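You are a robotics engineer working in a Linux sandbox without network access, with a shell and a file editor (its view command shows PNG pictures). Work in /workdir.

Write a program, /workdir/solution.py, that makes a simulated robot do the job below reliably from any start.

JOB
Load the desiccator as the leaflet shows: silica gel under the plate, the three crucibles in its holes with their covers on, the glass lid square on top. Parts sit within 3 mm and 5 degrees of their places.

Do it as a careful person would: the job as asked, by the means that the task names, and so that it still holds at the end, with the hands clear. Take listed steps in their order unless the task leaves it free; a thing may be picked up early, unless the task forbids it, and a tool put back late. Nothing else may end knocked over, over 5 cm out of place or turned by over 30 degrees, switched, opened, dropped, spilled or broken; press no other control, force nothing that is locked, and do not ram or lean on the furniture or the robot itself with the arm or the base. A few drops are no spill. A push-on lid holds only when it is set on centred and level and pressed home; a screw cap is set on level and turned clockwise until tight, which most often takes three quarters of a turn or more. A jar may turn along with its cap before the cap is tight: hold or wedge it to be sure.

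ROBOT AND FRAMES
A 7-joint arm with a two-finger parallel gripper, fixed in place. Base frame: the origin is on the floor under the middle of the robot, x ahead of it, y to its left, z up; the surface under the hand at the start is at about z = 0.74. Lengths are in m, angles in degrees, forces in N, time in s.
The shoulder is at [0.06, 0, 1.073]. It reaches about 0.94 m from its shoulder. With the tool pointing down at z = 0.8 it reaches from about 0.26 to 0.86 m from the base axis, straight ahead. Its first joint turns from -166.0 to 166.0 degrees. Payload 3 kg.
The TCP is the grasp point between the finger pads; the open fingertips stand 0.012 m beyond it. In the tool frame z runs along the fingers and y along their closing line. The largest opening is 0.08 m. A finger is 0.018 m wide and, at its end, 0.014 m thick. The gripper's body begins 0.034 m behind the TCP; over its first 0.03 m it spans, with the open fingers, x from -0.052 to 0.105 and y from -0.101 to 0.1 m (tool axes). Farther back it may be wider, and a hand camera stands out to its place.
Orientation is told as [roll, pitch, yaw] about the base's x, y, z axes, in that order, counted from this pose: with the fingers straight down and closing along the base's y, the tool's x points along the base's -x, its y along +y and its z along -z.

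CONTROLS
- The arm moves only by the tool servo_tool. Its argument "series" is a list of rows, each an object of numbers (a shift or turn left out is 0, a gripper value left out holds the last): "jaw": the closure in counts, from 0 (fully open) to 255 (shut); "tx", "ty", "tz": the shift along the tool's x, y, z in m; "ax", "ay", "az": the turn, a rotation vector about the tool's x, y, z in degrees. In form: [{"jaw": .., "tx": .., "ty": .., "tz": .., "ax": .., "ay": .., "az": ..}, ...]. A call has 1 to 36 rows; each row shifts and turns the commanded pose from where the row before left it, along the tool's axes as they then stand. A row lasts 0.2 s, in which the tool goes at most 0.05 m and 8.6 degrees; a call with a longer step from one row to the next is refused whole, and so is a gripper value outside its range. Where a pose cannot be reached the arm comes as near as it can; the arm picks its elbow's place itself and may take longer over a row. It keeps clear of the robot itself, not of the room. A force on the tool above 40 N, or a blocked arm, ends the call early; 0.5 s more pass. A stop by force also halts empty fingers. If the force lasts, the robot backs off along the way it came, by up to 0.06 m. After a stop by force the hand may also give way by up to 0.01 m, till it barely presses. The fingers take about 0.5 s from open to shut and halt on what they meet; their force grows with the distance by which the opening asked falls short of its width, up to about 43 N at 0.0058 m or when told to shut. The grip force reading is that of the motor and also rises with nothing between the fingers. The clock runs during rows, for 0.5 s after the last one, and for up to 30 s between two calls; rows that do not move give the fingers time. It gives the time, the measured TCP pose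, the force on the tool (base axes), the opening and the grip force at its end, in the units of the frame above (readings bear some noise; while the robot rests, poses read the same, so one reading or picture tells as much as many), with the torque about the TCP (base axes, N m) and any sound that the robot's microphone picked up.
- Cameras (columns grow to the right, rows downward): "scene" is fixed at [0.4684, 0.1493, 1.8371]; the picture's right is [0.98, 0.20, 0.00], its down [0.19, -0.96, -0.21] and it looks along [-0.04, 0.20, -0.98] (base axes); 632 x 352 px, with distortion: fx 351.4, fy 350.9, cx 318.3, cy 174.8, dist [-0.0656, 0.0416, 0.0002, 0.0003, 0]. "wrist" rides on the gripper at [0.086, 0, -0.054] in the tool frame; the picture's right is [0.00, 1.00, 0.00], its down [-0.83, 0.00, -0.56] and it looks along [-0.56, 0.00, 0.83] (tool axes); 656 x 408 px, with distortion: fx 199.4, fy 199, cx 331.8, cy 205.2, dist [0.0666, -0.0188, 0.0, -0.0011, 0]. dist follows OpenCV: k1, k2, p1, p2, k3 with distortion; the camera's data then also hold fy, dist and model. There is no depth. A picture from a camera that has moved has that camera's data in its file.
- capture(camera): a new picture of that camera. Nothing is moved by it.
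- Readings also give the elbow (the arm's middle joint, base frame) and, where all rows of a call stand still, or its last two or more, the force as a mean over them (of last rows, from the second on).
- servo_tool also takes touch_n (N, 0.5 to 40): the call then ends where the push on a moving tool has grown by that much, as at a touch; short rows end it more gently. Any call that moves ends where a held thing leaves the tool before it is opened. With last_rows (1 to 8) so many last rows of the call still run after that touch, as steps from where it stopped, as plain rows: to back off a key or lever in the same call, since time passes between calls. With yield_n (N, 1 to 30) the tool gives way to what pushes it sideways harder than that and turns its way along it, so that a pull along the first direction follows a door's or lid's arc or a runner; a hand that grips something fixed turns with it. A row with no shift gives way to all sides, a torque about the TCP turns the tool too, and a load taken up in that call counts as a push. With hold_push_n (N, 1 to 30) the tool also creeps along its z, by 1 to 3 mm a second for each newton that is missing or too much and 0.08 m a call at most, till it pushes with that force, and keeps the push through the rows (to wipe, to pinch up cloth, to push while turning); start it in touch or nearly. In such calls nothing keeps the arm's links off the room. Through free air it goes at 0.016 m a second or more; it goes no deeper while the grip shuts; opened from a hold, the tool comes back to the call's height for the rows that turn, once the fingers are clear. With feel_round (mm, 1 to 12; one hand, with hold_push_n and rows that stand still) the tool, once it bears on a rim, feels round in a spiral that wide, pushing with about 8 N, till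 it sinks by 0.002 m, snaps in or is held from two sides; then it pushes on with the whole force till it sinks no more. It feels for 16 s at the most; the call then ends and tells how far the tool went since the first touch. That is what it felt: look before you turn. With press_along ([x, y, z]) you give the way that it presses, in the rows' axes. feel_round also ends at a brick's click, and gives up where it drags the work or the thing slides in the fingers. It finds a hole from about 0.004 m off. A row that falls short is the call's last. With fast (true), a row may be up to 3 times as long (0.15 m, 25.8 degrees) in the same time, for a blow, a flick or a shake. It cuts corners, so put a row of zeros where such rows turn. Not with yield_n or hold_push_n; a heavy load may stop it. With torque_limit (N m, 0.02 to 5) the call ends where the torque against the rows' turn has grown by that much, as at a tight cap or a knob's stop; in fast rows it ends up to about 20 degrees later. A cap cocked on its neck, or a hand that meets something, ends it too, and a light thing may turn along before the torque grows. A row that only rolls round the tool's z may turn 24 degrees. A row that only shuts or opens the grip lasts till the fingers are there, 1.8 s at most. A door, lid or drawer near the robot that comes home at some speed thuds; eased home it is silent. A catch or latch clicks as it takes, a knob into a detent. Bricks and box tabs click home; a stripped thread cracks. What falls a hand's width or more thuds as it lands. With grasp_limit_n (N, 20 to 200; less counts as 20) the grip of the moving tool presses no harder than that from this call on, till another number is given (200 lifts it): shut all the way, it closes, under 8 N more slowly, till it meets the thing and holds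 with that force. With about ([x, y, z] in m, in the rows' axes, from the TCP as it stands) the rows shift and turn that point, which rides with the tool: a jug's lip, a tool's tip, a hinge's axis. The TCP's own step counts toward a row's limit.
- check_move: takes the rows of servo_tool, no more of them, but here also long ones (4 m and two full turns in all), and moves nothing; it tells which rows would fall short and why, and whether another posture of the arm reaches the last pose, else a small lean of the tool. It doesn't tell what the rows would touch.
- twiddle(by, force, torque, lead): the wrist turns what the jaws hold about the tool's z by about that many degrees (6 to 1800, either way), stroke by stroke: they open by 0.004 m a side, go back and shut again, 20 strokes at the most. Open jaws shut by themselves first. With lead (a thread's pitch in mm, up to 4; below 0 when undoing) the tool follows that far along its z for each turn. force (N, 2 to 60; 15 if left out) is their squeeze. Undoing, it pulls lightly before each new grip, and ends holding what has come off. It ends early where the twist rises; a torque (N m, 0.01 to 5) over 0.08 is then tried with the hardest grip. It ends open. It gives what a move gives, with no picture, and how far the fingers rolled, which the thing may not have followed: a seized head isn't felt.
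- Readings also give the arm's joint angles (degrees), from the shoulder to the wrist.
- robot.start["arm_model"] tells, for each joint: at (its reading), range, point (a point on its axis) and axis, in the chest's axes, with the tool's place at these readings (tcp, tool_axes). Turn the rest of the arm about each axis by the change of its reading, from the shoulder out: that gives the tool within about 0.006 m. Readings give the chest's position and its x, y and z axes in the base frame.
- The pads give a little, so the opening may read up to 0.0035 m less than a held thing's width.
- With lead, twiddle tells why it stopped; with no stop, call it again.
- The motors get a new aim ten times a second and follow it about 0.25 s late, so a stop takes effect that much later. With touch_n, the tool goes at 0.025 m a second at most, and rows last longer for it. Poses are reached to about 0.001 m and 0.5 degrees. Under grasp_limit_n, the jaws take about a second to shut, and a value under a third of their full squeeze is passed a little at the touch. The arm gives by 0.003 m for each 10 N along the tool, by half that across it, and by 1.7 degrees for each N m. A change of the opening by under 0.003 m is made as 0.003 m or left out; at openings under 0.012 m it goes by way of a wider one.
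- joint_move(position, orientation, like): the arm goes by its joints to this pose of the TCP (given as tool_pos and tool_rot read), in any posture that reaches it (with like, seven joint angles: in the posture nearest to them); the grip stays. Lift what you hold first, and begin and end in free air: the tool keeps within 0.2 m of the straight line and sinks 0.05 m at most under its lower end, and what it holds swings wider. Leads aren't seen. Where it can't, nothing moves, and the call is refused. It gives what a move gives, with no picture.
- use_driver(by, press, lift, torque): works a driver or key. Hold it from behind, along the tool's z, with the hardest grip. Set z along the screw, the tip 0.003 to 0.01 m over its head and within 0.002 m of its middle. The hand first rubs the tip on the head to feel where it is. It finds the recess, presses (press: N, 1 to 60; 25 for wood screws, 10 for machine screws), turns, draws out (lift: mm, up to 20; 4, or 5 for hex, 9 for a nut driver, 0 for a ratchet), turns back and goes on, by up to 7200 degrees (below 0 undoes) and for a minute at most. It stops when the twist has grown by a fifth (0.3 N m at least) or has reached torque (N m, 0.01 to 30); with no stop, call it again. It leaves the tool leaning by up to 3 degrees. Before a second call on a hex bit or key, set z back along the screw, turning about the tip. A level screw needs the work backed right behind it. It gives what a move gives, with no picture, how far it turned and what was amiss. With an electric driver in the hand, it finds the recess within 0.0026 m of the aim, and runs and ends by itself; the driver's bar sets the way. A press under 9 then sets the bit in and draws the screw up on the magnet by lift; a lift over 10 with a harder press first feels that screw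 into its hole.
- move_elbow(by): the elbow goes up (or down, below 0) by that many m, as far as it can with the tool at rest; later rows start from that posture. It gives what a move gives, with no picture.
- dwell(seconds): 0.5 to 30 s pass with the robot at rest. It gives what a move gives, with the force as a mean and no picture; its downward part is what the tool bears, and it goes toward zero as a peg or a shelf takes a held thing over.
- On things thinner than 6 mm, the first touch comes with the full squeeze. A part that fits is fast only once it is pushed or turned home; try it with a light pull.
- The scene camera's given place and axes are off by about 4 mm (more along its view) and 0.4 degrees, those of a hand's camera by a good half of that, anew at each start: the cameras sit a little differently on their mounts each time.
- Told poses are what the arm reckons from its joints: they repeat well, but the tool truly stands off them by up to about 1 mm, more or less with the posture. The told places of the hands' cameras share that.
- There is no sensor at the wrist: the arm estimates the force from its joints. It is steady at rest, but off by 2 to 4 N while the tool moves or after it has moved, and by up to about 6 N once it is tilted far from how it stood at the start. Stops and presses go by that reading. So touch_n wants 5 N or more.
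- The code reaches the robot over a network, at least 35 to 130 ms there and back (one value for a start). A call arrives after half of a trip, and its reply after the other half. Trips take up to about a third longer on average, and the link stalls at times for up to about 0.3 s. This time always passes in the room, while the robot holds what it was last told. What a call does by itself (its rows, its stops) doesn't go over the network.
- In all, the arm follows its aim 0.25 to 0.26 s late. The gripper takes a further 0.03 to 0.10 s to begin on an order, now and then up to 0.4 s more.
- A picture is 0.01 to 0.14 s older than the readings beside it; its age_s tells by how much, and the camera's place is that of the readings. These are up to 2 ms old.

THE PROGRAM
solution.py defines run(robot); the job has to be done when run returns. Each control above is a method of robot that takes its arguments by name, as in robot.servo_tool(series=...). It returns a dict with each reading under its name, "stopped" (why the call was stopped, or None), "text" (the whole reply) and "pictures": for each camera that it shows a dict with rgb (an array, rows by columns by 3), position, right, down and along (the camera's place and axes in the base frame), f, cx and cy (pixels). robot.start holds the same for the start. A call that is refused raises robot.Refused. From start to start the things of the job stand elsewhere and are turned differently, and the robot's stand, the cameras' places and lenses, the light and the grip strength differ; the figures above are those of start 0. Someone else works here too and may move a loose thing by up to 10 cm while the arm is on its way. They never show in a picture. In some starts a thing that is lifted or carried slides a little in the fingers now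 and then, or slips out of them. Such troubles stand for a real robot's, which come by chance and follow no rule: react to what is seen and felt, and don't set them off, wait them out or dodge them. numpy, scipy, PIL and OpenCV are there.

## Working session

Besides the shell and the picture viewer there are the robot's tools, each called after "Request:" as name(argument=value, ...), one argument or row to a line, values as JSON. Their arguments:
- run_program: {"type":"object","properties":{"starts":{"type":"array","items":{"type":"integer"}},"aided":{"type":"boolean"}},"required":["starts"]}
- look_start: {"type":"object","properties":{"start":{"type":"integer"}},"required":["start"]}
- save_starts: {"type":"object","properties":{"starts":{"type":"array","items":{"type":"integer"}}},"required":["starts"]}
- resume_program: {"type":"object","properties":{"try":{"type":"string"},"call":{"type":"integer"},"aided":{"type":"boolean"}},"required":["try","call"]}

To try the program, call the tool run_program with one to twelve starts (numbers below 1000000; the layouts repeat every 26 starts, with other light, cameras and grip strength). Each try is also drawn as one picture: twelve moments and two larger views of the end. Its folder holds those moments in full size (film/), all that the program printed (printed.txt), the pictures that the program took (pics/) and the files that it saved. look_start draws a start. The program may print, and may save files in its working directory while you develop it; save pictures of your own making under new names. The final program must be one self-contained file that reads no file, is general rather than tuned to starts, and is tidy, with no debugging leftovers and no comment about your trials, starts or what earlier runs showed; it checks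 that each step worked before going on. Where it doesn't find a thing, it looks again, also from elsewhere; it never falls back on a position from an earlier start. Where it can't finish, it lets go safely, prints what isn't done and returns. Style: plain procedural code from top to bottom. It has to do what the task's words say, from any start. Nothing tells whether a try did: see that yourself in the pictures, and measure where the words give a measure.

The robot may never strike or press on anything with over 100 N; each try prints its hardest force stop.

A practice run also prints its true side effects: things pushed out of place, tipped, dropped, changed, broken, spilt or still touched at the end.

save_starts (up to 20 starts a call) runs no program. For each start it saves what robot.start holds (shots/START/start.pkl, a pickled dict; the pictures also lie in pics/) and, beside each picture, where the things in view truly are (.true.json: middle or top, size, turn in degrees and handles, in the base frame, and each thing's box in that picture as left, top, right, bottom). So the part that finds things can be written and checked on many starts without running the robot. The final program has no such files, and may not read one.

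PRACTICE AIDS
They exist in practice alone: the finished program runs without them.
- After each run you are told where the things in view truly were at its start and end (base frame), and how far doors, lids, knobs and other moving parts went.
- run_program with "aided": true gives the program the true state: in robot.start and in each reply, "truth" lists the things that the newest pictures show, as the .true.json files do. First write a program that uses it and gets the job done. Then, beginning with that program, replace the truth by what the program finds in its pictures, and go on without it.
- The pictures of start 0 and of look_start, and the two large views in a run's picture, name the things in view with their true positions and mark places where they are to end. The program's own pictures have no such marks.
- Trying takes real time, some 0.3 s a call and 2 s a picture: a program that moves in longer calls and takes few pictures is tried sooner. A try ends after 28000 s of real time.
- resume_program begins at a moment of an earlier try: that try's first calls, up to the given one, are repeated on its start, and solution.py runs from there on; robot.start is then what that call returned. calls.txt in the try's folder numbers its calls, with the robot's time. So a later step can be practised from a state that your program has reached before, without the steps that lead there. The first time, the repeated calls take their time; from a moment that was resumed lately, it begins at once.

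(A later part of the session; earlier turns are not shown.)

```bash
cd /workdir; ls; wc -l dev/*.py; cat build.sh; ls runs | tail -30
```

```text
__pycache__
build.sh
dev
dev_bak1
lg.sh
pics
res.sh
runs
shots
solution.py
start0
view
    87 dev/a_head.py
    90 dev/aid1.py
   202 dev/b_motion.py
   343 dev/c_vision.py
   135 dev/d_find.py
    30 dev/e1.py
    27 dev/e2.py
     9 dev/e3.py
     8 dev/e4.py
   739 dev/e_task.py
     6 dev/ed.py
    44 dev/lib.py
    30 dev/m1.py
    28 dev/m2.py
    30 dev/mot.py
    11 dev/moved.py
     9 dev/sheet.py
    16 dev/slips.py
    22 dev/t_bias.py
    15 dev/t_cal.py
    18 dev/t_conf.py
    25 dev/t_dest.py
    36 dev/t_dim.py
    15 dev/t_drift.py
    19 dev/t_far.py
    11 dev/t_g.py
    22 dev/t_held.py
    19 dev/t_lie.py
    13 dev/t_lie2.py
    25 dev/t_loc.py
    10 dev/t_sur.py
    28 dev/t_tilt.py
    21 dev/t_two.py
     9 dev/t_z.py
    18 dev/v.py
     9 dev/v2.py
    30 dev/vis0.py
    14 dev/w_resume.py
    26 dev/x_drop.py
    30 dev/x_seat.py
    26 dev/x_slip.py
    12 dev/y_chaos.py
    70 dev/z_dev.py
  2387 total
#!/bin/bash
cd /workdir; cat dev/a_head.py dev/b_motion.py dev/c_vision.py dev/d_find.py dev/e_task.py > solution.py
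[ "$1" = dev ] && cat dev/z_dev.py >> solution.py
[ -n "$2" ] && sed "s/=KINDS/='$2'.split(',')/" dev/y_chaos.py >> solution.py
python3 -m py_compile solution.py; python3 -m pyflakes solution.py 2>/dev/null; wc -l solution.py
022_start5
022_start6
022_start9
023_start16
023_start17
023_start20
023_start22
023_start23
023_start24
023_start25
023_start8
024_start0
024_start1
024_start2
024_start3
024_start4
024_start5
025_start0
025_start1
025_start3
026_start23
027_start23
028_start23
029_start3
030_start0
030_start10
030_start2
030_start4
030_start5
030_start7
```

```bash
cd /workdir; cat dev/a_head.py dev/b_motion.py
```

```text
"""Load a desiccator: silica gel can, plate, three crucibles, their covers, glass lid."""
import cv2
import numpy as np
from scipy.optimize import least_squares
from scipy.spatial.transform import Rotation

# ---------------------------------------------------------------- dimensions (m)
# A part's frame has its origin in the middle of its foot, with z along its axis.

TABLE = 0.74
TRAY_FLOOR = 0.004
TRAY_RIM = 0.010
BOWL_FLOOR = 0.006
BOWL_LEDGE = 0.046
BOWL_RIM = 0.086
BOWL_INSIDE = 0.0755
PLATE_TOP = 0.005
HOLE_RADIUS = 0.0146
HOLE_OFFSET = 0.039
CRUCIBLE_SINK = 0.017       # how far a crucible's foot lies under the plate's top
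CRUCIBLE_PIVOT = 0.0205     # the height over its foot about which it rocks in its hole
LYING_TILT = 76.4           # of the axis of a crucible that lies on its side, in degrees
COVER_SINK = 0.006          # how far a cover's plug reaches into its crucible

# Upright tubes (outer radius, inner radius, top) that enclose each part.
SOLIDS = {
    "bowl": [(0.090, 0.0545, BOWL_LEDGE), (0.090, BOWL_INSIDE, BOWL_RIM)],
    "can": [(0.028, 0.0, 0.030)],
    "plate": [(0.073, 0.0, 0.006), (0.0075, 0.0, 0.052)],
    "crucible": [(0.020, 0.0, 0.040)],
    "cover": [(0.022, 0.0, 0.009), (0.006, 0.0, 0.022)],
    "lid": [(0.090, 0.0, 0.007), (0.078, 0.0, 0.025), (0.058, 0.0, 0.042), (0.035, 0.0, 0.050),
            (0.017, 0.0, 0.078)],
}
# Balls (height on the axis, radius) that enclose a crucible whichever way it lies.
FALLEN_CRUCIBLE = [(0.006, 0.013), (0.019, 0.016), (0.034, 0.021)]

# Profiles as corners (radius, height) in mm, from the foot outwards, up and back in. With each
# corner: the sign of the brightness step going outwards (0: either, None: not used) where its circle
# is an outline, where it is a crease, and along the outline of the wall that leads to the next corner.
PROFILES = {
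    "can": [(27.6, 0.8, -1, None, -1), (27.6, 29.7, -1, None, None)],
    "plate": [(72.9, 0, None, None, None), (72.9, 4.7, -1, None, None), (7, 4.7, None, 1, 0),
              (7, 50.5, None, None, None), (6, 51.5, 0, None, None)],
    "crucible": [(10.2, 0, 0, None, 0), (19.9, 40, -1, -1, None), (17.7, 40, 1, 1, None),
                 (8, 3, None, None, None)],
    "cover": [(15, 0, None, None, None), (16, 5.9, None, None, None), (21.4, 5.9, -1, None, None),
              (21.9, 8.2, -1, None, None), (5.9, 8.8, None, None, 0), (6.1, 21.2, None, None, None),
              (5.5, 22.1, 0, -1, None)],
    "bowl": [(89.3, 78, None, None, None), (89.3, 86, 0, 0, None), (76.4, 86, 1, 1, None),
             (74.4, 46, None, None, None)],
    "lid": [(89.6, 0, 0, None, None), (89.6, 6.1, 0, None, None), (79.5, 6.1, None, 0, None),
            (11, 50, None, None, None), (11, 58, None, None, None), (16.8, 62, 0, None, 0),
            (16.8, 74, 0, 0, None), (12.9, 78, 0, 0, None)],
}
GLASS = ("bowl", "lid")
PORCELAIN = ("crucible", "cover")
COUNTS = {"plate": 1, "bowl": 1, "lid": 1, "can": 1, "crucible": 3, "cover": 3}

# The match of its outline with a picture from which a part counts as seen.
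SURE = {"plate": 0.6, "bowl": 0.5, "lid": 0.38, "can": 0.55, "crucible": 0.55, "cover": 0.56}
# The least swing of a part in the fingers that the camera tells from none, in degrees.
SWING_SEEN = {"plate": 2.5, "lid": 2.5, "can": 1.5, "crucible": 2.0, "cover": 9.0}

# Height of the TCP over the part's foot, width there, opening to come with, to let go with, squeeze.
GRIPS = {
    "can": dict(height=0.034, width=0.055, opening=0.078, release=0.066, force=20),
    "plate": dict(height=0.044, width=0.014, opening=0.050, release=0.035, force=200),
    "crucible": dict(height=0.042, width=0.039, opening=0.054, release=0.047, force=25),
    "cover": dict(height=0.0235, width=0.012, opening=0.034, release=0.022, force=25),
    "lid": dict(height=0.071, width=0.034, opening=0.070, release=0.055, force=200),
}
CARRY_HEIGHT = TABLE + 0.115    # of a carried part's foot
LEANS = (0, 5, -5, 10, -10, 15, -15, -20, -25, -30, -35, -40, -45)
RIGHTING_LEANS = range(-55, 40, 5)

UP = np.array([0.0, 0.0, 1.0])
FLAT = np.array([1.0, 1.0, 0.0])
TOOL_DOWN = np.diag([-1.0, 1.0, -1.0])
FULL_OPENING = 0.08
ARM_SPAN = 0.7165           # usable distance from the shoulder to the wrist
UPPER_ARM, FOREARM, FOREARM_KINK = 0.3266, 0.3928, 12.1
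WRIST_BACK, WRIST_ASIDE = 0.207, 0.088
LINE_OF_SIGHT = np.linspace(0.45, 1.0, 8)[:, None] * [0.086, 0.0, -0.054]     # of the camera, in the tool frame
SWIVEL_RANGE = (-105.0, 195.0)

state = {}

# ---------------------------------------------------------------- moving the arm

def turn(vector):
    return Rotation.from_rotvec(vector).as_matrix()


def turn_onto(first, second):
    """The least turn that takes one unit vector to another."""
    normal = np.cross(first, second)
    sine = np.linalg.norm(normal)
    return turn(normal / max(sine, 1e-9) * np.arctan2(sine, first @ second))


def direction(degrees):
    return np.array([np.cos(np.radians(degrees)), np.sin(np.radians(degrees)), 0.0])


def bearing(point):
    """Direction from the shoulder to a point, in degrees."""
    offset = np.asarray(point)[:2] - state["shoulder"][:2]
    return np.degrees(np.arctan2(offset[1], offset[0]))


def tool_axes(point, swivel=0.0, lean=0.0):
    """Tool axes at a point. With swivel 0 the camera is on the robot's side of the fingers;
    with a positive lean the fingers point away from the camera's side."""
    angles = [0.0, -lean, bearing(point) + swivel]
    return Rotation.from_euler("xyz", angles, degrees=True).as_matrix() @ TOOL_DOWN


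def swivel_of(point, axes):
    heading = np.degrees(np.arctan2(axes[1, 1], axes[0, 1])) - 90.0
    return (heading - bearing(point) + 135.0) % 360.0 - 135.0


def wrist_place(point, axes):
    """Where the wrist is, seen from the shoulder, for a pose of the tool."""
    along = axes[:, 2]
    flange = point - WRIST_BACK * along - state["shoulder"]
    aside = flange - (flange @ along) * along
    return flange - WRIST_ASIDE * aside / np.linalg.norm(aside)


def reachable(point, axes):
    """Whether the arm is long enough for a pose and its wrist need not bend too far backwards."""
    wrist = wrist_place(point, axes)
    span = np.linalg.norm(wrist)
    if not 0.25 < span < ARM_SPAN:
        return False
    outward = direction(bearing(state["shoulder"] + wrist))
    at_wrist = np.arccos((FOREARM ** 2 + span ** 2 - UPPER_ARM ** 2) / (2 * FOREARM * span))
    forearm_slope = np.degrees(np.arcsin(wrist[2] / span) - at_wrist) - FOREARM_KINK
    tool_slope = np.degrees(np.arctan2(axes[:, 2] @ outward, -axes[2, 2])) - 90.0
    sideways = abs(axes[:, 2] @ np.cross(UP, outward))
    return forearm_slope - tool_slope > (-18.0 if sideways < 0.15 else 10.0)


def within_reach(point, axes):
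    """The point, drawn in towards the robot where the arm would be too short for it."""
    point = np.array(point, float)
    for _ in range(60):
        if np.linalg.norm(wrist_place(point, axes)) < ARM_SPAN:
            break
        point -= 0.002 * direction(bearing(point))
    return point


def take_reading(reply):
    state["reply"] = reply
    state["point"] = np.array(reply["tool_pos"], float)
    state["axes"] = Rotation.from_euler("xyz", reply["tool_rot"], degrees=True).as_matrix() @ TOOL_DOWN
    state["width"] = reply["grip_width"]


def rows_to(goal, goal_axes, step):
    """Rows along a straight line as far as the arm's reach allows; the wrist swivels the way that
    its last joint can."""
    start, start_axes = state["point"], state["axes"]
    first, last = swivel_of(start, start_axes), swivel_of(goal, goal_axes)
    sweep = np.radians(last - first + bearing(goal) - bearing(start))
    rest = Rotation.from_matrix(start_axes.T @ turn(-sweep * UP) @ goal_axes).as_rotvec()
    angle = np.degrees(np.hypot(sweep, np.linalg.norm(rest)))
    count = int(np.ceil(max(np.linalg.norm(goal - start) / step, angle / 7.0, 1e-6)))
    rows, point, axes = [], start, start_axes
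    for share in np.arange(1, count + 1) / count:
        next_axes = turn(sweep * share * UP) @ start_axes @ turn(rest * share)
        next_point = start + share * (goal - start)
        if angle > 10.0 and share < 1.0:
            next_point = within_reach(next_point, next_axes)
        shift = axes.T @ (next_point - point)
        shift *= min(1.0, 0.049 / max(np.linalg.norm(shift), 1e-9))
        angles = np.degrees(Rotation.from_matrix(axes.T @ next_axes).as_rotvec())
        rows.append(dict(zip(("tx", "ty", "tz", "ax", "ay", "az"), map(float, [*shift, *angles]))))
        point, axes = point + axes @ shift, next_axes
    return rows


def move(goal, axes=None, step=0.03, touch=None, opening=None):
    """Move the TCP to a pose. Returns False if it was stopped on its way or does not get there."""
    goal = np.asarray(goal, float)
    axes = state["axes"] if axes is None else axes
    options = {} if touch is None else {"touch_n": touch}
    for _ in range(4):
        rows = rows_to(goal, axes, step)[:35] + [{"tz": 0.0}]
        if opening is not None:
            rows[0]["jaw"] = jaw_counts(opening)
        take_reading(state["robot"].servo_tool(series=rows, **options))
        if state["reply"]["stopped"]:
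            return False
        if np.linalg.norm(goal - state["point"]) < 0.004 and np.trace(axes.T @ state["axes"]) > 2.998:
            return True
    return False


def jaw_counts(opening):
    return int(round(255 * (1.0 - np.clip(opening / FULL_OPENING, 0.0, 1.0))))


def set_jaws(opening, force=200):
    rows = [{"jaw": jaw_counts(opening)}, {"tz": 0.0}]
    take_reading(state["robot"].servo_tool(series=rows, grasp_limit_n=force))


def rise(height, step=0.03):
    goal = np.array([*state["point"][:2], height])
    return height < state["point"][2] + 0.001 or move(within_reach(goal, state["axes"]), step=step)


def travel(goal, axes, height, opening=None):
    """Go up to a clear height, across, and down to the goal. Returns False if stopped on the way."""
    over = within_reach([*goal[:2], max(height, goal[2])], axes)
    done = rise(height) and move(over, axes, opening=opening)
    return done and (over[2] < goal[2] + 0.001 or move(within_reach(goal, axes), axes))


# ---------------------------------------------------------------- choosing a grip

def box_points(xs, ys, zs):
    spans = [np.linspace(a, b, 2 + int(abs(b - a) / 0.008)) for a, b in (xs, ys, zs)]
    return np.stack(np.meshgrid(*spans), -1).reshape(-1, 3)


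def hand_points(opening):
    """Points that fill the fingers, the hand's body and its camera, in the tool frame."""
    half = opening / 2
    boxes = [((-0.021, 0.021), (-0.102, 0.102), (-0.040, -0.034)),
             ((-0.030, 0.030), (-0.102, 0.102), (-0.064, -0.060)),
             ((-0.052, -0.045), (-0.022, 0.022), (-0.052, -0.044)),
             ((0.070, 0.105), (-0.022, 0.022), (-0.060, -0.050))]
    boxes += [((x, x), (-0.04, 0.04), (-0.20, -0.10)) for x in (-0.055, 0.055)]
    for side in (-1, 1):
        boxes.append(((-0.009, 0.009), (side * half, side * (half + 0.014)), (-0.006, 0.012)))
        boxes.append(((-0.010, 0.010), (side * half, side * (half + 0.020)), (-0.020, -0.014)))
        boxes.append(((-0.010, 0.010), (side * half, side * (half + 0.026)), (-0.034, -0.028)))
    return np.vstack([box_points(*box) for box in boxes])


def tubes_of(part):
    """Upright tubes (axis, outer radius, inner radius, height of the top) that enclose a part as it lies."""
    if has_fallen(part):
        balls = [(to_base(part, height * UP), radius) for height, radius in FALLEN_CRUCIBLE]
        return [(middle, radius, 0.0, middle[2] + radius) for middle, radius in balls]
    return [(part["foot"], outer, inner, part["foot"][2] + top) for outer, inner, top in SOLIDS[part["kind"]]]


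def clearance(points, others):
    """Least distance from points to the table and to the other parts."""
    least = points[:, 2].min() - TABLE - TRAY_RIM + 0.004
    for other in others:
        for middle, outer, inner, top in tubes_of(other):
            apart = np.hypot(points[:, 0] - middle[0], points[:, 1] - middle[1])
            aside = np.maximum(apart - outer, inner - apart)
            least = min(least, np.hypot(np.maximum(aside, 0), np.maximum(points[:, 2] - top, 0)).min())
    return least


def room_at(point, axes, hand, others):
    """The clearance of the hand in a pose; none if the arm cannot take that pose."""
    return clearance(point + hand @ axes.T, others) if reachable(point, axes) else 0.0


def grip_pose(part, swivel, lean):
    """Where the TCP stands, and how it is turned, to hold a part."""
    point = to_base(part, GRIPS[part["kind"]]["height"] * UP)
    return point, turn_onto(UP, part["axes"][:, 2]) @ tool_axes(point, swivel, lean)


def best_swivel(part, lean, opening, others, blocked=()):
    """The best (cost, swivel) at which the hand can stand round a part, or None."""
    hand = hand_points(opening)
    others = [other for other in others if distance(other, part) < 0.3]
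    choices = []
    for swivel in np.arange(SWIVEL_RANGE[0], SWIVEL_RANGE[1] + 1, 7.5):
        point, axes = grip_pose(part, swivel, lean)
        gap = room_at(point, axes, hand, others)
        if gap > 0.002:
            cost = abs(swivel - (0.0 if lean >= 0 else 180.0)) / 60.0
            cost += 2.0 * (clearance(point + LINE_OF_SIGHT @ axes.T, others) < 0.002)
            cost += 3.0 * sum(abs(swivel - bad) < 20.0 for bad in blocked)
            choices.append((cost + 0.03 / min(gap, 0.015) - 2.0, swivel))
    return min(choices, default=None)
```

```bash
cd /workdir; cat dev/c_vision.py dev/d_find.py
```

```text
# ---------------------------------------------------------------- the hand's camera

def camera_pose(view, error=None):
    """Place and axes of the camera for a view, corrected for the error of its mount."""
    error = state["mount_error"] if error is None else error
    return view["told_place"] + view["told_axes"] @ error[:3], view["told_axes"] @ turn(error[3:])


def project(view, points, error=None):
    eye, axes = camera_pose(view, error)
    local = (points - eye) @ axes
    depth = np.maximum(local[..., 2], 0.002)
    x, y = local[..., 0] / depth, local[..., 1] / depth
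    k1, k2, p1, p2, k3 = view["dist"]
    r2 = np.minimum(x * x + y * y, 4.0)
    gain = 1 + r2 * (k1 + r2 * (k2 + r2 * k3))
    u = x * gain + 2 * p1 * x * y + p2 * (r2 + 2 * x * x)
    v = y * gain + p1 * (r2 + 2 * y * y) + 2 * p2 * x * y
    return np.stack([u, v], -1) * view["focal"] + view["centre"]


def sample(image, pixels):
    """Image values at a two-dimensional array of pixels; zero outside of the picture."""
    return cv2.remap(image, pixels.astype(np.float32), None, cv2.INTER_LINEAR)


def make_view(picture, point, axes, opening):
    """A picture with its lens, its brightness and orange images, their edges, and what the hand hides."""
    told_axes = np.array([picture["right"], picture["down"], picture["along"]], float).T
    view = dict(told_place=np.array(picture["position"], float),
                told_axes=Rotation.from_matrix(told_axes).as_matrix(),
                focal=np.array([picture["f"], picture.get("fy", picture["f"])]),
                centre=np.array([picture["cx"], picture["cy"]]) - 0.5,
                dist=picture.get("dist", np.zeros(5)), point=point, axes=axes)
    rgb = picture["rgb"].astype(np.float32)
    rgb *= 140.0 / np.percentile(rgb, 70)
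    view["rgb"] = rgb
    for name, mix, blur, faint in (("light", (0.75, 0.15, 0.1), 0.7, 1.2), ("orange", (1, 0, -1), 0.9, 3.0)):
        image = cv2.GaussianBlur(rgb @ np.float32(mix), (0, 0), blur)
        slope = np.dstack([cv2.Sobel(image, cv2.CV_32F, 1, 0), cv2.Sobel(image, cv2.CV_32F, 0, 1)]) / 8
        sharp = slope - cv2.GaussianBlur(slope, (0, 0), 4.0)
        slope *= np.clip((sharp * slope).sum(2) / ((slope ** 2).sum(2) + 1e-9), 0.0, 1.0)[..., None]
        steep = np.linalg.norm(slope, axis=2, keepdims=True)
        floor = max(faint, 1.8 * float(np.median(steep)))
        view[name] = dict(image=image, edges=slope / np.sqrt(steep ** 2 + floor ** 2), floor=floor)
    free = np.zeros(rgb.shape[:2], np.uint8)
    free[4:-4, 4:-4] = 1
    half = opening / 2
    hidden = [box_points((-0.02, 0.022), (y, y + 0.05), (-0.05, -0.032)) for y in (-0.1, -0.05, 0.0, 0.05)]
    for side in (-1, 1):
        pad = box_points((-0.0095, 0.0095), (side * half, side * (half + 0.013)), (-0.008, 0.0125))
        root = box_points((-0.011, 0.011), (side * (half + 0.008), side * (half + 0.024)), (-0.034, -0.02))
        hidden += [pad, np.vstack([pad[pad[:, 2] < 0], root])]
    for solid in hidden:
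        corners = np.clip(project(view, point + solid @ axes.T), -2000, 2000)
        cv2.fillConvexPoly(free, cv2.convexHull(np.round(corners).astype(np.int32)), 0)
    view["free"] = cv2.erode(free, np.ones((5, 5), np.uint8)).astype(np.float32)
    return view


def look():
    """Take a picture with the hand's camera. Its place also steadies the reading of the tool's pose."""
    picture = state["robot"].capture(camera="wrist")["pictures"]["wrist"]
    place = np.array(picture["position"], float)
    axes = np.array([picture["right"], picture["down"], picture["along"]], float).T
    mounts = state["mounts"]
    mounts.append((axes.T @ (state["point"] - place), axes.T @ state["axes"]))
    state["point"] = place + axes @ np.median([m[0] for m in mounts], axis=0)
    state["axes"] = Rotation.from_matrix(axes @ np.median([m[1] for m in mounts], axis=0)).as_matrix()
    return make_view(picture, state["point"], state["axes"], state["width"])


# ---------------------------------------------------------------- outlines of the parts

def new_part(kind, foot, axes=None):
    return dict(kind=kind, foot=np.array(foot, float), axes=np.eye(3) if axes is None else axes)


def to_base(part, local):
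    return part["foot"] + np.asarray(local) @ part["axes"].T


def footprint(part):
    return SOLIDS[part["kind"]][0][0]


def distance(part, other):
    """How far two parts' feet are apart, seen from above."""
    return np.linalg.norm((part["foot"] - other["foot"])[:2])


def angle_between(part, other):
    return np.degrees(np.arccos(np.clip(part["axes"][:, 2] @ other["axes"][:, 2], -1.0, 1.0)))


def levelled(part):
    return new_part(part["kind"], part["foot"], turn_onto(part["axes"][:, 2], UP) @ part["axes"])


def tilt_of(part):
    return np.degrees(np.arccos(np.clip(part["axes"][2, 2], -1.0, 1.0)))


def has_fallen(part):
    return tilt_of(part) > 45.0


def middle_of(part):
    return to_base(part, SOLIDS[part["kind"]][-1][2] / 2 * UP)


def hole_places():
    return np.array([HOLE_OFFSET * direction(120 * k) + PLATE_TOP * UP for k in range(3)])


def corners_of(kind):
    corners = np.array([row[:2] for row in PROFILES[kind]], float) / 1000
    return np.vstack([[0.0, corners[0, 1]], corners, [0.0, corners[-1, 1]]])


def extent(part, way):
    """How far a part reaches from the origin in a given direction."""
    radii, heights = corners_of(part["kind"]).T
    local = way @ part["axes"]
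    return part["foot"] @ way + (heights * local[2] + radii * np.hypot(*local[:2])).max(initial=0.0)


def resting(kind, point, axes):
    """A part that is turned in a given way, with its middle over a point and its lowest edge at that height."""
    part = new_part(kind, np.zeros(3), axes)
    return new_part(kind, point + extent(part, -UP) * UP - middle_of(part) * FLAT, axes)


def hidden_by(part, points, eye):
    """Which points have some of a part between them and the eye."""
    start = (points - part["foot"]) @ part["axes"]
    ray = (eye - part["foot"]) @ part["axes"] - start
    ray /= np.linalg.norm(ray, axis=1, keepdims=True)
    climb = np.where(np.abs(ray[:, 2]) < 1e-6, 1e-6, ray[:, 2])
    corners = corners_of(part["kind"])
    hidden = np.zeros(len(points), bool)
    for (r0, z0), (r1, z1) in zip(corners, corners[1:]):
        if z1 - z0 < 0.001 or (part["kind"] in GLASS and max(r0, r1) > 0.02):
            continue
        ends = np.stack([z0 + 0.0002 - start[:, 2], z1 - 0.0002 - start[:, 2]]) / climb
        first, last = np.maximum(ends.min(0), 0.001), np.minimum(ends.max(0), 0.2)
        lengths = first + (last - first) * np.linspace(0, 1, 16)[:, None]
        passed = start + lengths[..., None] * ray
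        wall = r0 + (r1 - r0) * (passed[..., 2] - z0) / (z1 - z0)
        hidden |= (last > first) & (np.hypot(passed[..., 0], passed[..., 1]) < wall - 0.0003).any(0)
    return hidden


def behind_flange(bowl, points, eye):
    """Which points have the bowl's frosted flange between them and the eye."""
    share = (bowl["foot"][2] + BOWL_RIM - points[:, 2]) / np.maximum(eye[2] - points[:, 2], 1e-6)
    radius = np.linalg.norm((points + share[:, None] * (eye - points) - bowl["foot"]) * FLAT, axis=1)
    return (share > 0) & (share < 1) & (radius > BOWL_INSIDE - 0.001) & (radius < footprint(bowl) + 0.001)


def outline(view, part, others=(), spacing=2.5, with_holes=True):
    """The edge points of a part that a view should show: in the part's frame, in the picture,
    their outward normals there, and the sign of the brightness step along these."""
    kind = part["kind"]
    eye = camera_pose(view)[0]
    local_eye = (eye - part["foot"]) @ part["axes"]
    pitch = spacing * max(np.linalg.norm(local_eye), 0.05) / view["focal"][0]
    corners = corners_of(kind)
    pieces = []

    def circle(radius):
        angles = np.linspace(0, 2 * np.pi, int(np.clip(2 * np.pi * radius / pitch, 12, 150)), endpoint=False)
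        outward = np.stack([np.cos(angles), np.sin(angles), 0 * angles], -1)
        return outward, np.cross(UP, outward)

    def add(points, along, outward, sign, chosen, outer=False):
        if sign is not None:
            pieces.append(np.hstack([points, along, outward, np.tile([sign, outer], (len(points), 1))])[chosen])

    for k, (_, _, as_outline, as_crease, as_wall) in enumerate(PROFILES[kind], 1):
        (radius, height), before, after = corners[k], corners[k] - corners[k - 1], corners[k + 1] - corners[k]
        outward, along = circle(radius)
        points = radius * outward + height * UP
        faces = [((local_eye - points) * (dz * outward - dr * UP)).sum(1) > 0 for dr, dz in (before, after)]
        add(points, along, outward, as_outline, faces[0] != faces[1], outer=after[1] > 0 or before[1] > 0)
        add(points, along, outward, None if has_fallen(part) else as_crease, faces[0] & faces[1])
        if as_wall is not None:
            edge_on = (radius + after[0] / after[1] * (local_eye[2] - height)) / np.hypot(*local_eye[:2])
            share = np.linspace(0.1, 0.9, int(np.clip(after[1] / pitch, 3, 20)))[:, None]
            for side in (-1, 1) if abs(edge_on) < 1 else ():
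                angle = np.arctan2(local_eye[1], local_eye[0]) + side * np.arccos(edge_on)
                outward = direction(np.degrees(angle)) + 0 * share
                along = after[0] * outward + after[1] * UP
                add(radius * outward + height * UP + share * along, along / np.linalg.norm(after),
                    outward, as_wall, share[:, 0] > 0)
    if kind == "plate" and with_holes:
        outward, along = circle(HOLE_RADIUS)
        for middle in hole_places():
            add(middle + HOLE_RADIUS * outward, along, outward, 1, outward @ (local_eye - middle) > 0)
    table = np.vstack(pieces)
    points = to_base(part, table[:, :3])
    pixels = project(view, points)
    along, outward = (project(view, points + 1e-4 * table[:, k:k + 3] @ part["axes"].T) - pixels for k in (3, 6))
    normals = along[:, ::-1] * [1, -1] / (np.linalg.norm(along, axis=1, keepdims=True) + 1e-12)
    normals *= np.where((normals * outward).sum(1) < 0, -1, 1)[:, None]
    shown = ~hidden_by(part, points, eye)
    for other in others:
        if other is not part and np.linalg.norm(other["foot"] - part["foot"]) < 0.25:
            shown &= ~hidden_by(other, points, eye)
            if other["kind"] == "bowl" and kind not in GLASS:
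                shown &= ~behind_flange(other, points, eye)
    signs = table[:, 9]
    if kind in PORCELAIN and part["foot"][2] > TABLE + 0.02:
        signs = signs * (table[:, 10] == 0)
    return table[shown, :3], pixels[shown], normals[shown], signs[shown]


def channel(view, part):
    return view["orange" if part["kind"] == "can" else "light"]


def agreement(view, part, pixels, normals, signs):
    """For rows of outline pixels: the sum of their agreement with the picture's edges (1 for a
    clear edge, 0 for chance), and how many of them are in sight."""
    free = sample(view["free"], pixels)
    edges = sample(channel(view, part)["edges"], pixels)
    across = edges[..., 0] * normals[:, 0] + edges[..., 1] * normals[:, 1]
    along = edges[..., 0] * normals[:, 1] - edges[..., 1] * normals[:, 0]
    score = np.where(signs == 0, across ** 2 - along ** 2, signs * across * np.abs(across))
    return (score * free).sum(1), free.sum(1)


def match(view, part, others=()):
    """How well a part's outline agrees with a view, from about 0 to 1."""
    _, pixels, normals, signs = outline(view, part, others)
    if len(pixels) < 8:
        return 0.0
    total, seen = agreement(view, part, pixels[None], normals, signs)
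    return float(total[0] / max(seen[0], 0.4 * len(pixels), 20))


def shifted_matches(views, part, shifts, others=(), with_holes=True):
    """The match of a part in several views for each of many small shifts of it."""
    total, weight = np.zeros(len(shifts)), np.zeros(len(shifts))
    for view in views:
        local, pixels, normals, signs = outline(view, part, others, with_holes=with_holes)
        every = slice(None, None, 1 + len(local) // 100)
        local, pixels, normals, signs = local[every], pixels[every], normals[every], signs[every]
        if len(local) < 8:
            continue
        points = to_base(part, local)
        slopes = np.stack([project(view, points + 0.001 * step) - pixels for step in np.eye(3)]) / 0.001
        moved = np.float32(pixels) + np.tensordot(np.float32(shifts), np.float32(slopes), 1)
        moved += np.float32(project(view, points[0] + shifts) - moved[:, 0])[:, None]
        score, seen = agreement(view, part, moved, np.float32(normals), np.float32(signs))
        total += score / len(local)
        weight += seen / len(local)
    return total / np.maximum(weight, 0.5 + 0.2 * (len(views) - 1))


def grid(reach, step, axes=((1, 0, 0), (0, 1, 0))):
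    """Shifts that cover a square along two axes."""
    span = np.arange(-round(reach / step), round(reach / step) + 1) * step
    return np.stack(np.meshgrid(span, span), -1).reshape(-1, 2) @ np.array(axes, float)


def edge_points(view, part, others, reach):
    """Where the picture's edges lie near a part's outline: (points of the part, pixels, normals, weights)."""
    local, pixels, normals, signs = outline(view, part, others)
    if not len(local):
        return local, pixels, normals, signs
    image = channel(view, part)
    steps = np.arange(-reach - 1, reach + 1.01, 0.5)
    lines = pixels[:, None] + steps[:, None] * normals[:, None]
    aside = (normals[:, ::-1] * [1, -1])[:, None]
    profile = np.mean([sample(image["image"], lines + k * aside) for k in (-1, 0, 1)], axis=0)
    slope = profile[:, 2:] - profile[:, :-2]
    slope = np.where(signs[:, None] == 0, np.abs(slope), signs[:, None] * slope)
    inner = slope[:, 1:-1]
    peaks = (inner >= slope[:, :-2]) & (inner >= slope[:, 2:])
    best = np.argmax(inner * peaks * np.exp(-(steps[2:-2] / reach) ** 2), axis=1) + 1
    rows = np.arange(len(local))
    before, peak, after = (slope[rows, best + k] for k in (-1, 0, 1))
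    offset = steps[best + 1] + 0.25 * (before - after) / np.minimum(before - 2 * peak + after, -1e-6)
    good = peaks[rows, best - 1] & (peak > 0.8 * image["floor"]) & (sample(view["free"], pixels[None])[0] > 0.99)
    weights = peak / np.hypot(peak, 2.5 * image["floor"])
    weights /= 0.3 * np.sqrt(max(good.sum(), 20) / 20)
    return local[good], (pixels + offset[:, None] * normals)[good], normals[good], weights[good]


def misfit(view, part, edges, error=None):
    """Distances of edge points from a part's outline, weighted, with large ones played down."""
    local, pixels, normals, weights = edges
    gaps = ((project(view, to_base(part, local), error) - pixels) * normals).sum(1)
    return weights * 0.4 * np.arcsinh(gaps / 0.4)


def changed(part, change):
    """The part shifted by change[:3] and turned by change[3:] about its foot (base axes)."""
    return new_part(part["kind"], part["foot"] + change[:3], turn(change[3:]) @ part["axes"])


def pose_gap(part, expected, spread, frame=np.eye(3), pivot=0.0):
    """How far a part's pose is from an expected one, in units of the spread (m and degrees along the
    frame's axes); the shift is that of the point on its axis at the pivot's height."""
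    shift = to_base(part, pivot * UP) - to_base(expected, pivot * UP)
    angles = np.degrees(Rotation.from_matrix(part["axes"] @ expected["axes"].T).as_rotvec())
    return np.concatenate([shift @ frame, angles @ frame]) / spread


def refine(views, part, others, prior):
    """Fit a part's pose to the edges near its outline; prior(part) gives the gaps to what is expected."""
    for reach in (3.0, 2.0, 1.5):
        edges = [edge_points(view, part, others, reach) for view in views]
        if sum(len(found[0]) for found in edges) < 8:
            break

        def gaps(change):
            trial = changed(part, change)
            return np.concatenate([misfit(view, trial, found) for view, found in zip(views, edges)] + [prior(trial)])

        fit = least_squares(gaps, np.zeros(6), x_scale=[0.001] * 3 + [0.02] * 3, method="lm", max_nfev=120)
        part = changed(part, fit.x)
    return part


def turn_to_holes(views, plate, others=()):
    """The plate turned about its axis so that its holes lie on those in the views."""
    trials = [changed(plate, np.array([0, 0, 0, *(plate["axes"][:, 2] * np.radians(angle))]))
              for angle in np.arange(-60, 60, 2.5)]
    return max(trials, key=lambda trial: sum(match(view, trial, others) for view in views))


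def locate(views, part, others=(), reach=0.008, rise_spread=0.0005, tilt_spread=0.3):
    """Find a standing part near where it is expected. Returns it and its match."""
    others = [other for other in others if other is not part]
    shifts = grid(reach, max(0.001, reach / 14))
    best = shifts[np.argmax(shifted_matches(views, part, shifts, others))]
    spread = np.array([0.02, 0.02, rise_spread, tilt_spread, tilt_spread, 10.0])
    found = refine(views, new_part(part["kind"], part["foot"] + best, part["axes"]), others,
                   lambda trial: pose_gap(trial, part, spread))
    return found, np.mean([match(view, found, others) for view in views])

# ---------------------------------------------------------------- finding the parts

def solve_mount(sightings, parts):
    """Fit the camera's mount error and the parts' poses to sightings (view, index of the part, pose
    in that view alone). Returns the parts and each sighting's typical misfit."""
    edges = [edge_points(view, seen, (), 2.0) for view, _, seen in sightings]
    mount_spread = np.array([0.0025] * 3 + [np.radians(0.3)] * 3)
    spreads = {"plate": np.array([0.05, 0.05, 0.002, 0.5, 0.5, 20.0]),
               "bowl": np.array([0.05, 0.05, 0.0002, 0.2, 0.2, 1.0])}

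    def unpack(values):
        return [changed(part, values[6 * k + 6:6 * k + 12]) for k, part in enumerate(parts)]

    def misfits(values):
        trials = unpack(values)
        return [misfit(view, trials[k], found, values[:6]) for (view, k, _), found in zip(sightings, edges)]

    def gaps(values):
        priors = [pose_gap(trial, part, spreads[part["kind"]]) for trial, part in zip(unpack(values), parts)]
        return np.concatenate(misfits(values) + priors + [values[:6] / mount_spread])

    start = np.concatenate([state["mount_error"], np.zeros(6 * len(parts))])
    fit = least_squares(gaps, start, x_scale=([0.001] * 3 + [0.005] * 3) * (1 + len(parts)))
    state["mount_error"] = fit.x[:6]
    return unpack(fit.x), [np.median(np.abs(m / found[3])) for m, found in zip(misfits(fit.x), edges)]


def overlaps(part, others):
    """Whether a part would be where one of the others is; there is room under the bowl's flange."""
    for other in others:
        slack = 0.012 + 0.008 * (other["kind"] == "bowl") + 0.006 * has_fallen(part)
        if np.linalg.norm((middle_of(part) - middle_of(other)) * FLAT) < footprint(part) + footprint(other) - slack:
            return True
    return False


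def in_sight(view, points):
    eye, axes = camera_pose(view)
    ahead = (points - eye) @ axes[:, 2] > 0.5 * np.linalg.norm(points - eye, axis=1)
    return ahead & (sample(view["free"], project(view, points)[None])[0] > 0.5)


def search(views, kind, middle, reach, others, tilt=0.0, floor=None):
    """Parts of a kind that may rest round a middle with a given tilt, the likeliest first.
    They are on the table or a tray unless the height of another floor is given."""
    side, dislike, headings = (0.1, 0.0, 12) if reach > 0.3 else (0.05, 1.0, 24)
    if floor is None:
        floor = TABLE + (0.0 if kind == "bowl" else 0.75 * TRAY_FLOOR)
    stances = [turn(np.radians(tilt) * direction(360 * k / headings)) for k in range(headings if tilt else 1)]
    tiles = middle * FLAT + floor * UP + grid(reach, side)
    radius = np.linalg.norm((tiles - state["shoulder"])[:, :2], axis=1)
    shifts = grid(side / 2, 0.0025)
    count = int(round(np.sqrt(len(shifts))))
    found = []
    for tile in tiles[(radius > 0.3) & (radius < 1.02)]:
        showing = [view for view in views if in_sight(view, tile + grid(side / 2, side / 2)).any()]
        for axes in stances if showing else ():
            part = resting(kind, tile, axes)
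            scores = shifted_matches(showing, part, shifts, with_holes=False).reshape(count, count)
            peaks = (scores >= cv2.dilate(scores, np.ones((9, 9)))) & (scores > 0.25)
            found += [(scores.flat[k], new_part(kind, part["foot"] + shifts[k], axes)) for k in np.flatnonzero(peaks)]
    chosen = []
    for _, part in sorted(found, key=lambda entry: dislike * np.linalg.norm(entry[1]["foot"] - middle) - entry[0]):
        if len(chosen) < 3 and not overlaps(part, list(others) + chosen):
            chosen.append(part)
    return chosen


def sight(views, part, others, reach, rise_spread=0.003):
    """A part's pose near where it is expected, or None if the views do not show it there.
    A standing part's tilt counts only if it is marked and seen from the side."""
    if has_fallen(part):
        found, score = locate(views, locate(views, part, others, reach, 0.003, 2.0)[0], others, 0.002, 0.003, 2.0)
        return found if score > SURE[part["kind"]] else None
    rays = [camera_pose(view)[0] - part["foot"] for view in views]
    from_side = any(ray[2] < 0.94 * np.linalg.norm(ray) for ray in rays)
    start = levelled(part) if from_side else part
    if part["kind"] == "bowl" and state["mount_error"].any():
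        rise_spread = 0.0002
    if part["kind"] == "plate":
        start = turn_to_holes(views, locate(views, start, others, reach, rise_spread, 6.0)[0], others)
        start = levelled(start) if from_side else start
    found, score = locate(views, start, others, reach, rise_spread, 0.1)
    if from_side and part["kind"] != "bowl":
        tilted, tilted_score = locate(views, part if tilt_of(part) > 1.0 else start, others, reach, rise_spread, 6.0)
        if tilt_of(tilted) > (2.5 if part["kind"] == "crucible" else 3.5) and tilted_score > score + 0.02:
            found, score = tilted, tilted_score
    return found if score > SURE[part["kind"]] else None


def mistaken(view, part):
    """Whether what looks like a crucible is more like a cover, or the other way round."""
    if part["kind"] not in PORCELAIN:
        return False
    rival = PORCELAIN[part["kind"] == PORCELAIN[0]]
    brim = to_base(part, SOLIDS[part["kind"]][0][2] * UP)
    ray = camera_pose(view)[0] - brim
    foot = brim + ray / ray[2] * (SOLIDS[rival][0][2] - SOLIDS[part["kind"]][0][2]) - SOLIDS[rival][0][2] * UP
    return locate([view], new_part(rival, foot), (), 0.012, 0.003, 0.1)[1] > match(view, part)


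def spot_in(view, kind, place, others, reach=0.15, floors=(None,)):
    """A part of a kind that a view shows round a place, or None."""
    seen = []
    for tilt in (0.0, LYING_TILT) if kind == "crucible" else (0.0,):
        for floor in floors:
            for candidate in search([view], kind, place, reach, others, tilt, floor):
                found = sight([view], candidate, others, 0.004)
                if found is not None and not mistaken(view, found):
                    seen.append((match(view, found, others), found))
                    break
        if any(score > 0.75 for score, _ in seen):
            break
    return max(seen, key=lambda entry: entry[0])[1] if seen else None


def held_pose(view, expected, others=()):
    """The pose of a part in the fingers, which may have slid or swung a little. Returns it and its match."""
    axes = view["axes"]
    pivot = float((view["point"] - expected["foot"]) @ expected["axes"][:, 2])
    shifts = grid(0.010, 0.001, (axes[:, 0], axes[:, 2]))
    costs = (np.linalg.norm(shifts, axis=1) / 0.010) ** 2 * 0.06
    trials = []
    for angle in np.arange(-20, 21, 4):
        swing = turn(axes[:, 1] * np.radians(angle))
        part = new_part(expected["kind"], view["point"] + swing @ (expected["foot"] - view["point"]),
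                        swing @ expected["axes"])
        scores = shifted_matches([view], part, shifts, others) - costs - 0.06 * (angle / 20) ** 2
        trials.append((scores.max(), new_part(part["kind"], part["foot"] + shifts[np.argmax(scores)], part["axes"])))
    spread = np.array([0.003, 0.001, 0.003, 3.0, 8.0, 10.0])
    found = refine([view], max(trials, key=lambda trial: trial[0])[1], others,
                   lambda trial: pose_gap(trial, expected, spread, axes, pivot))
    return found, match(view, found, others)
```

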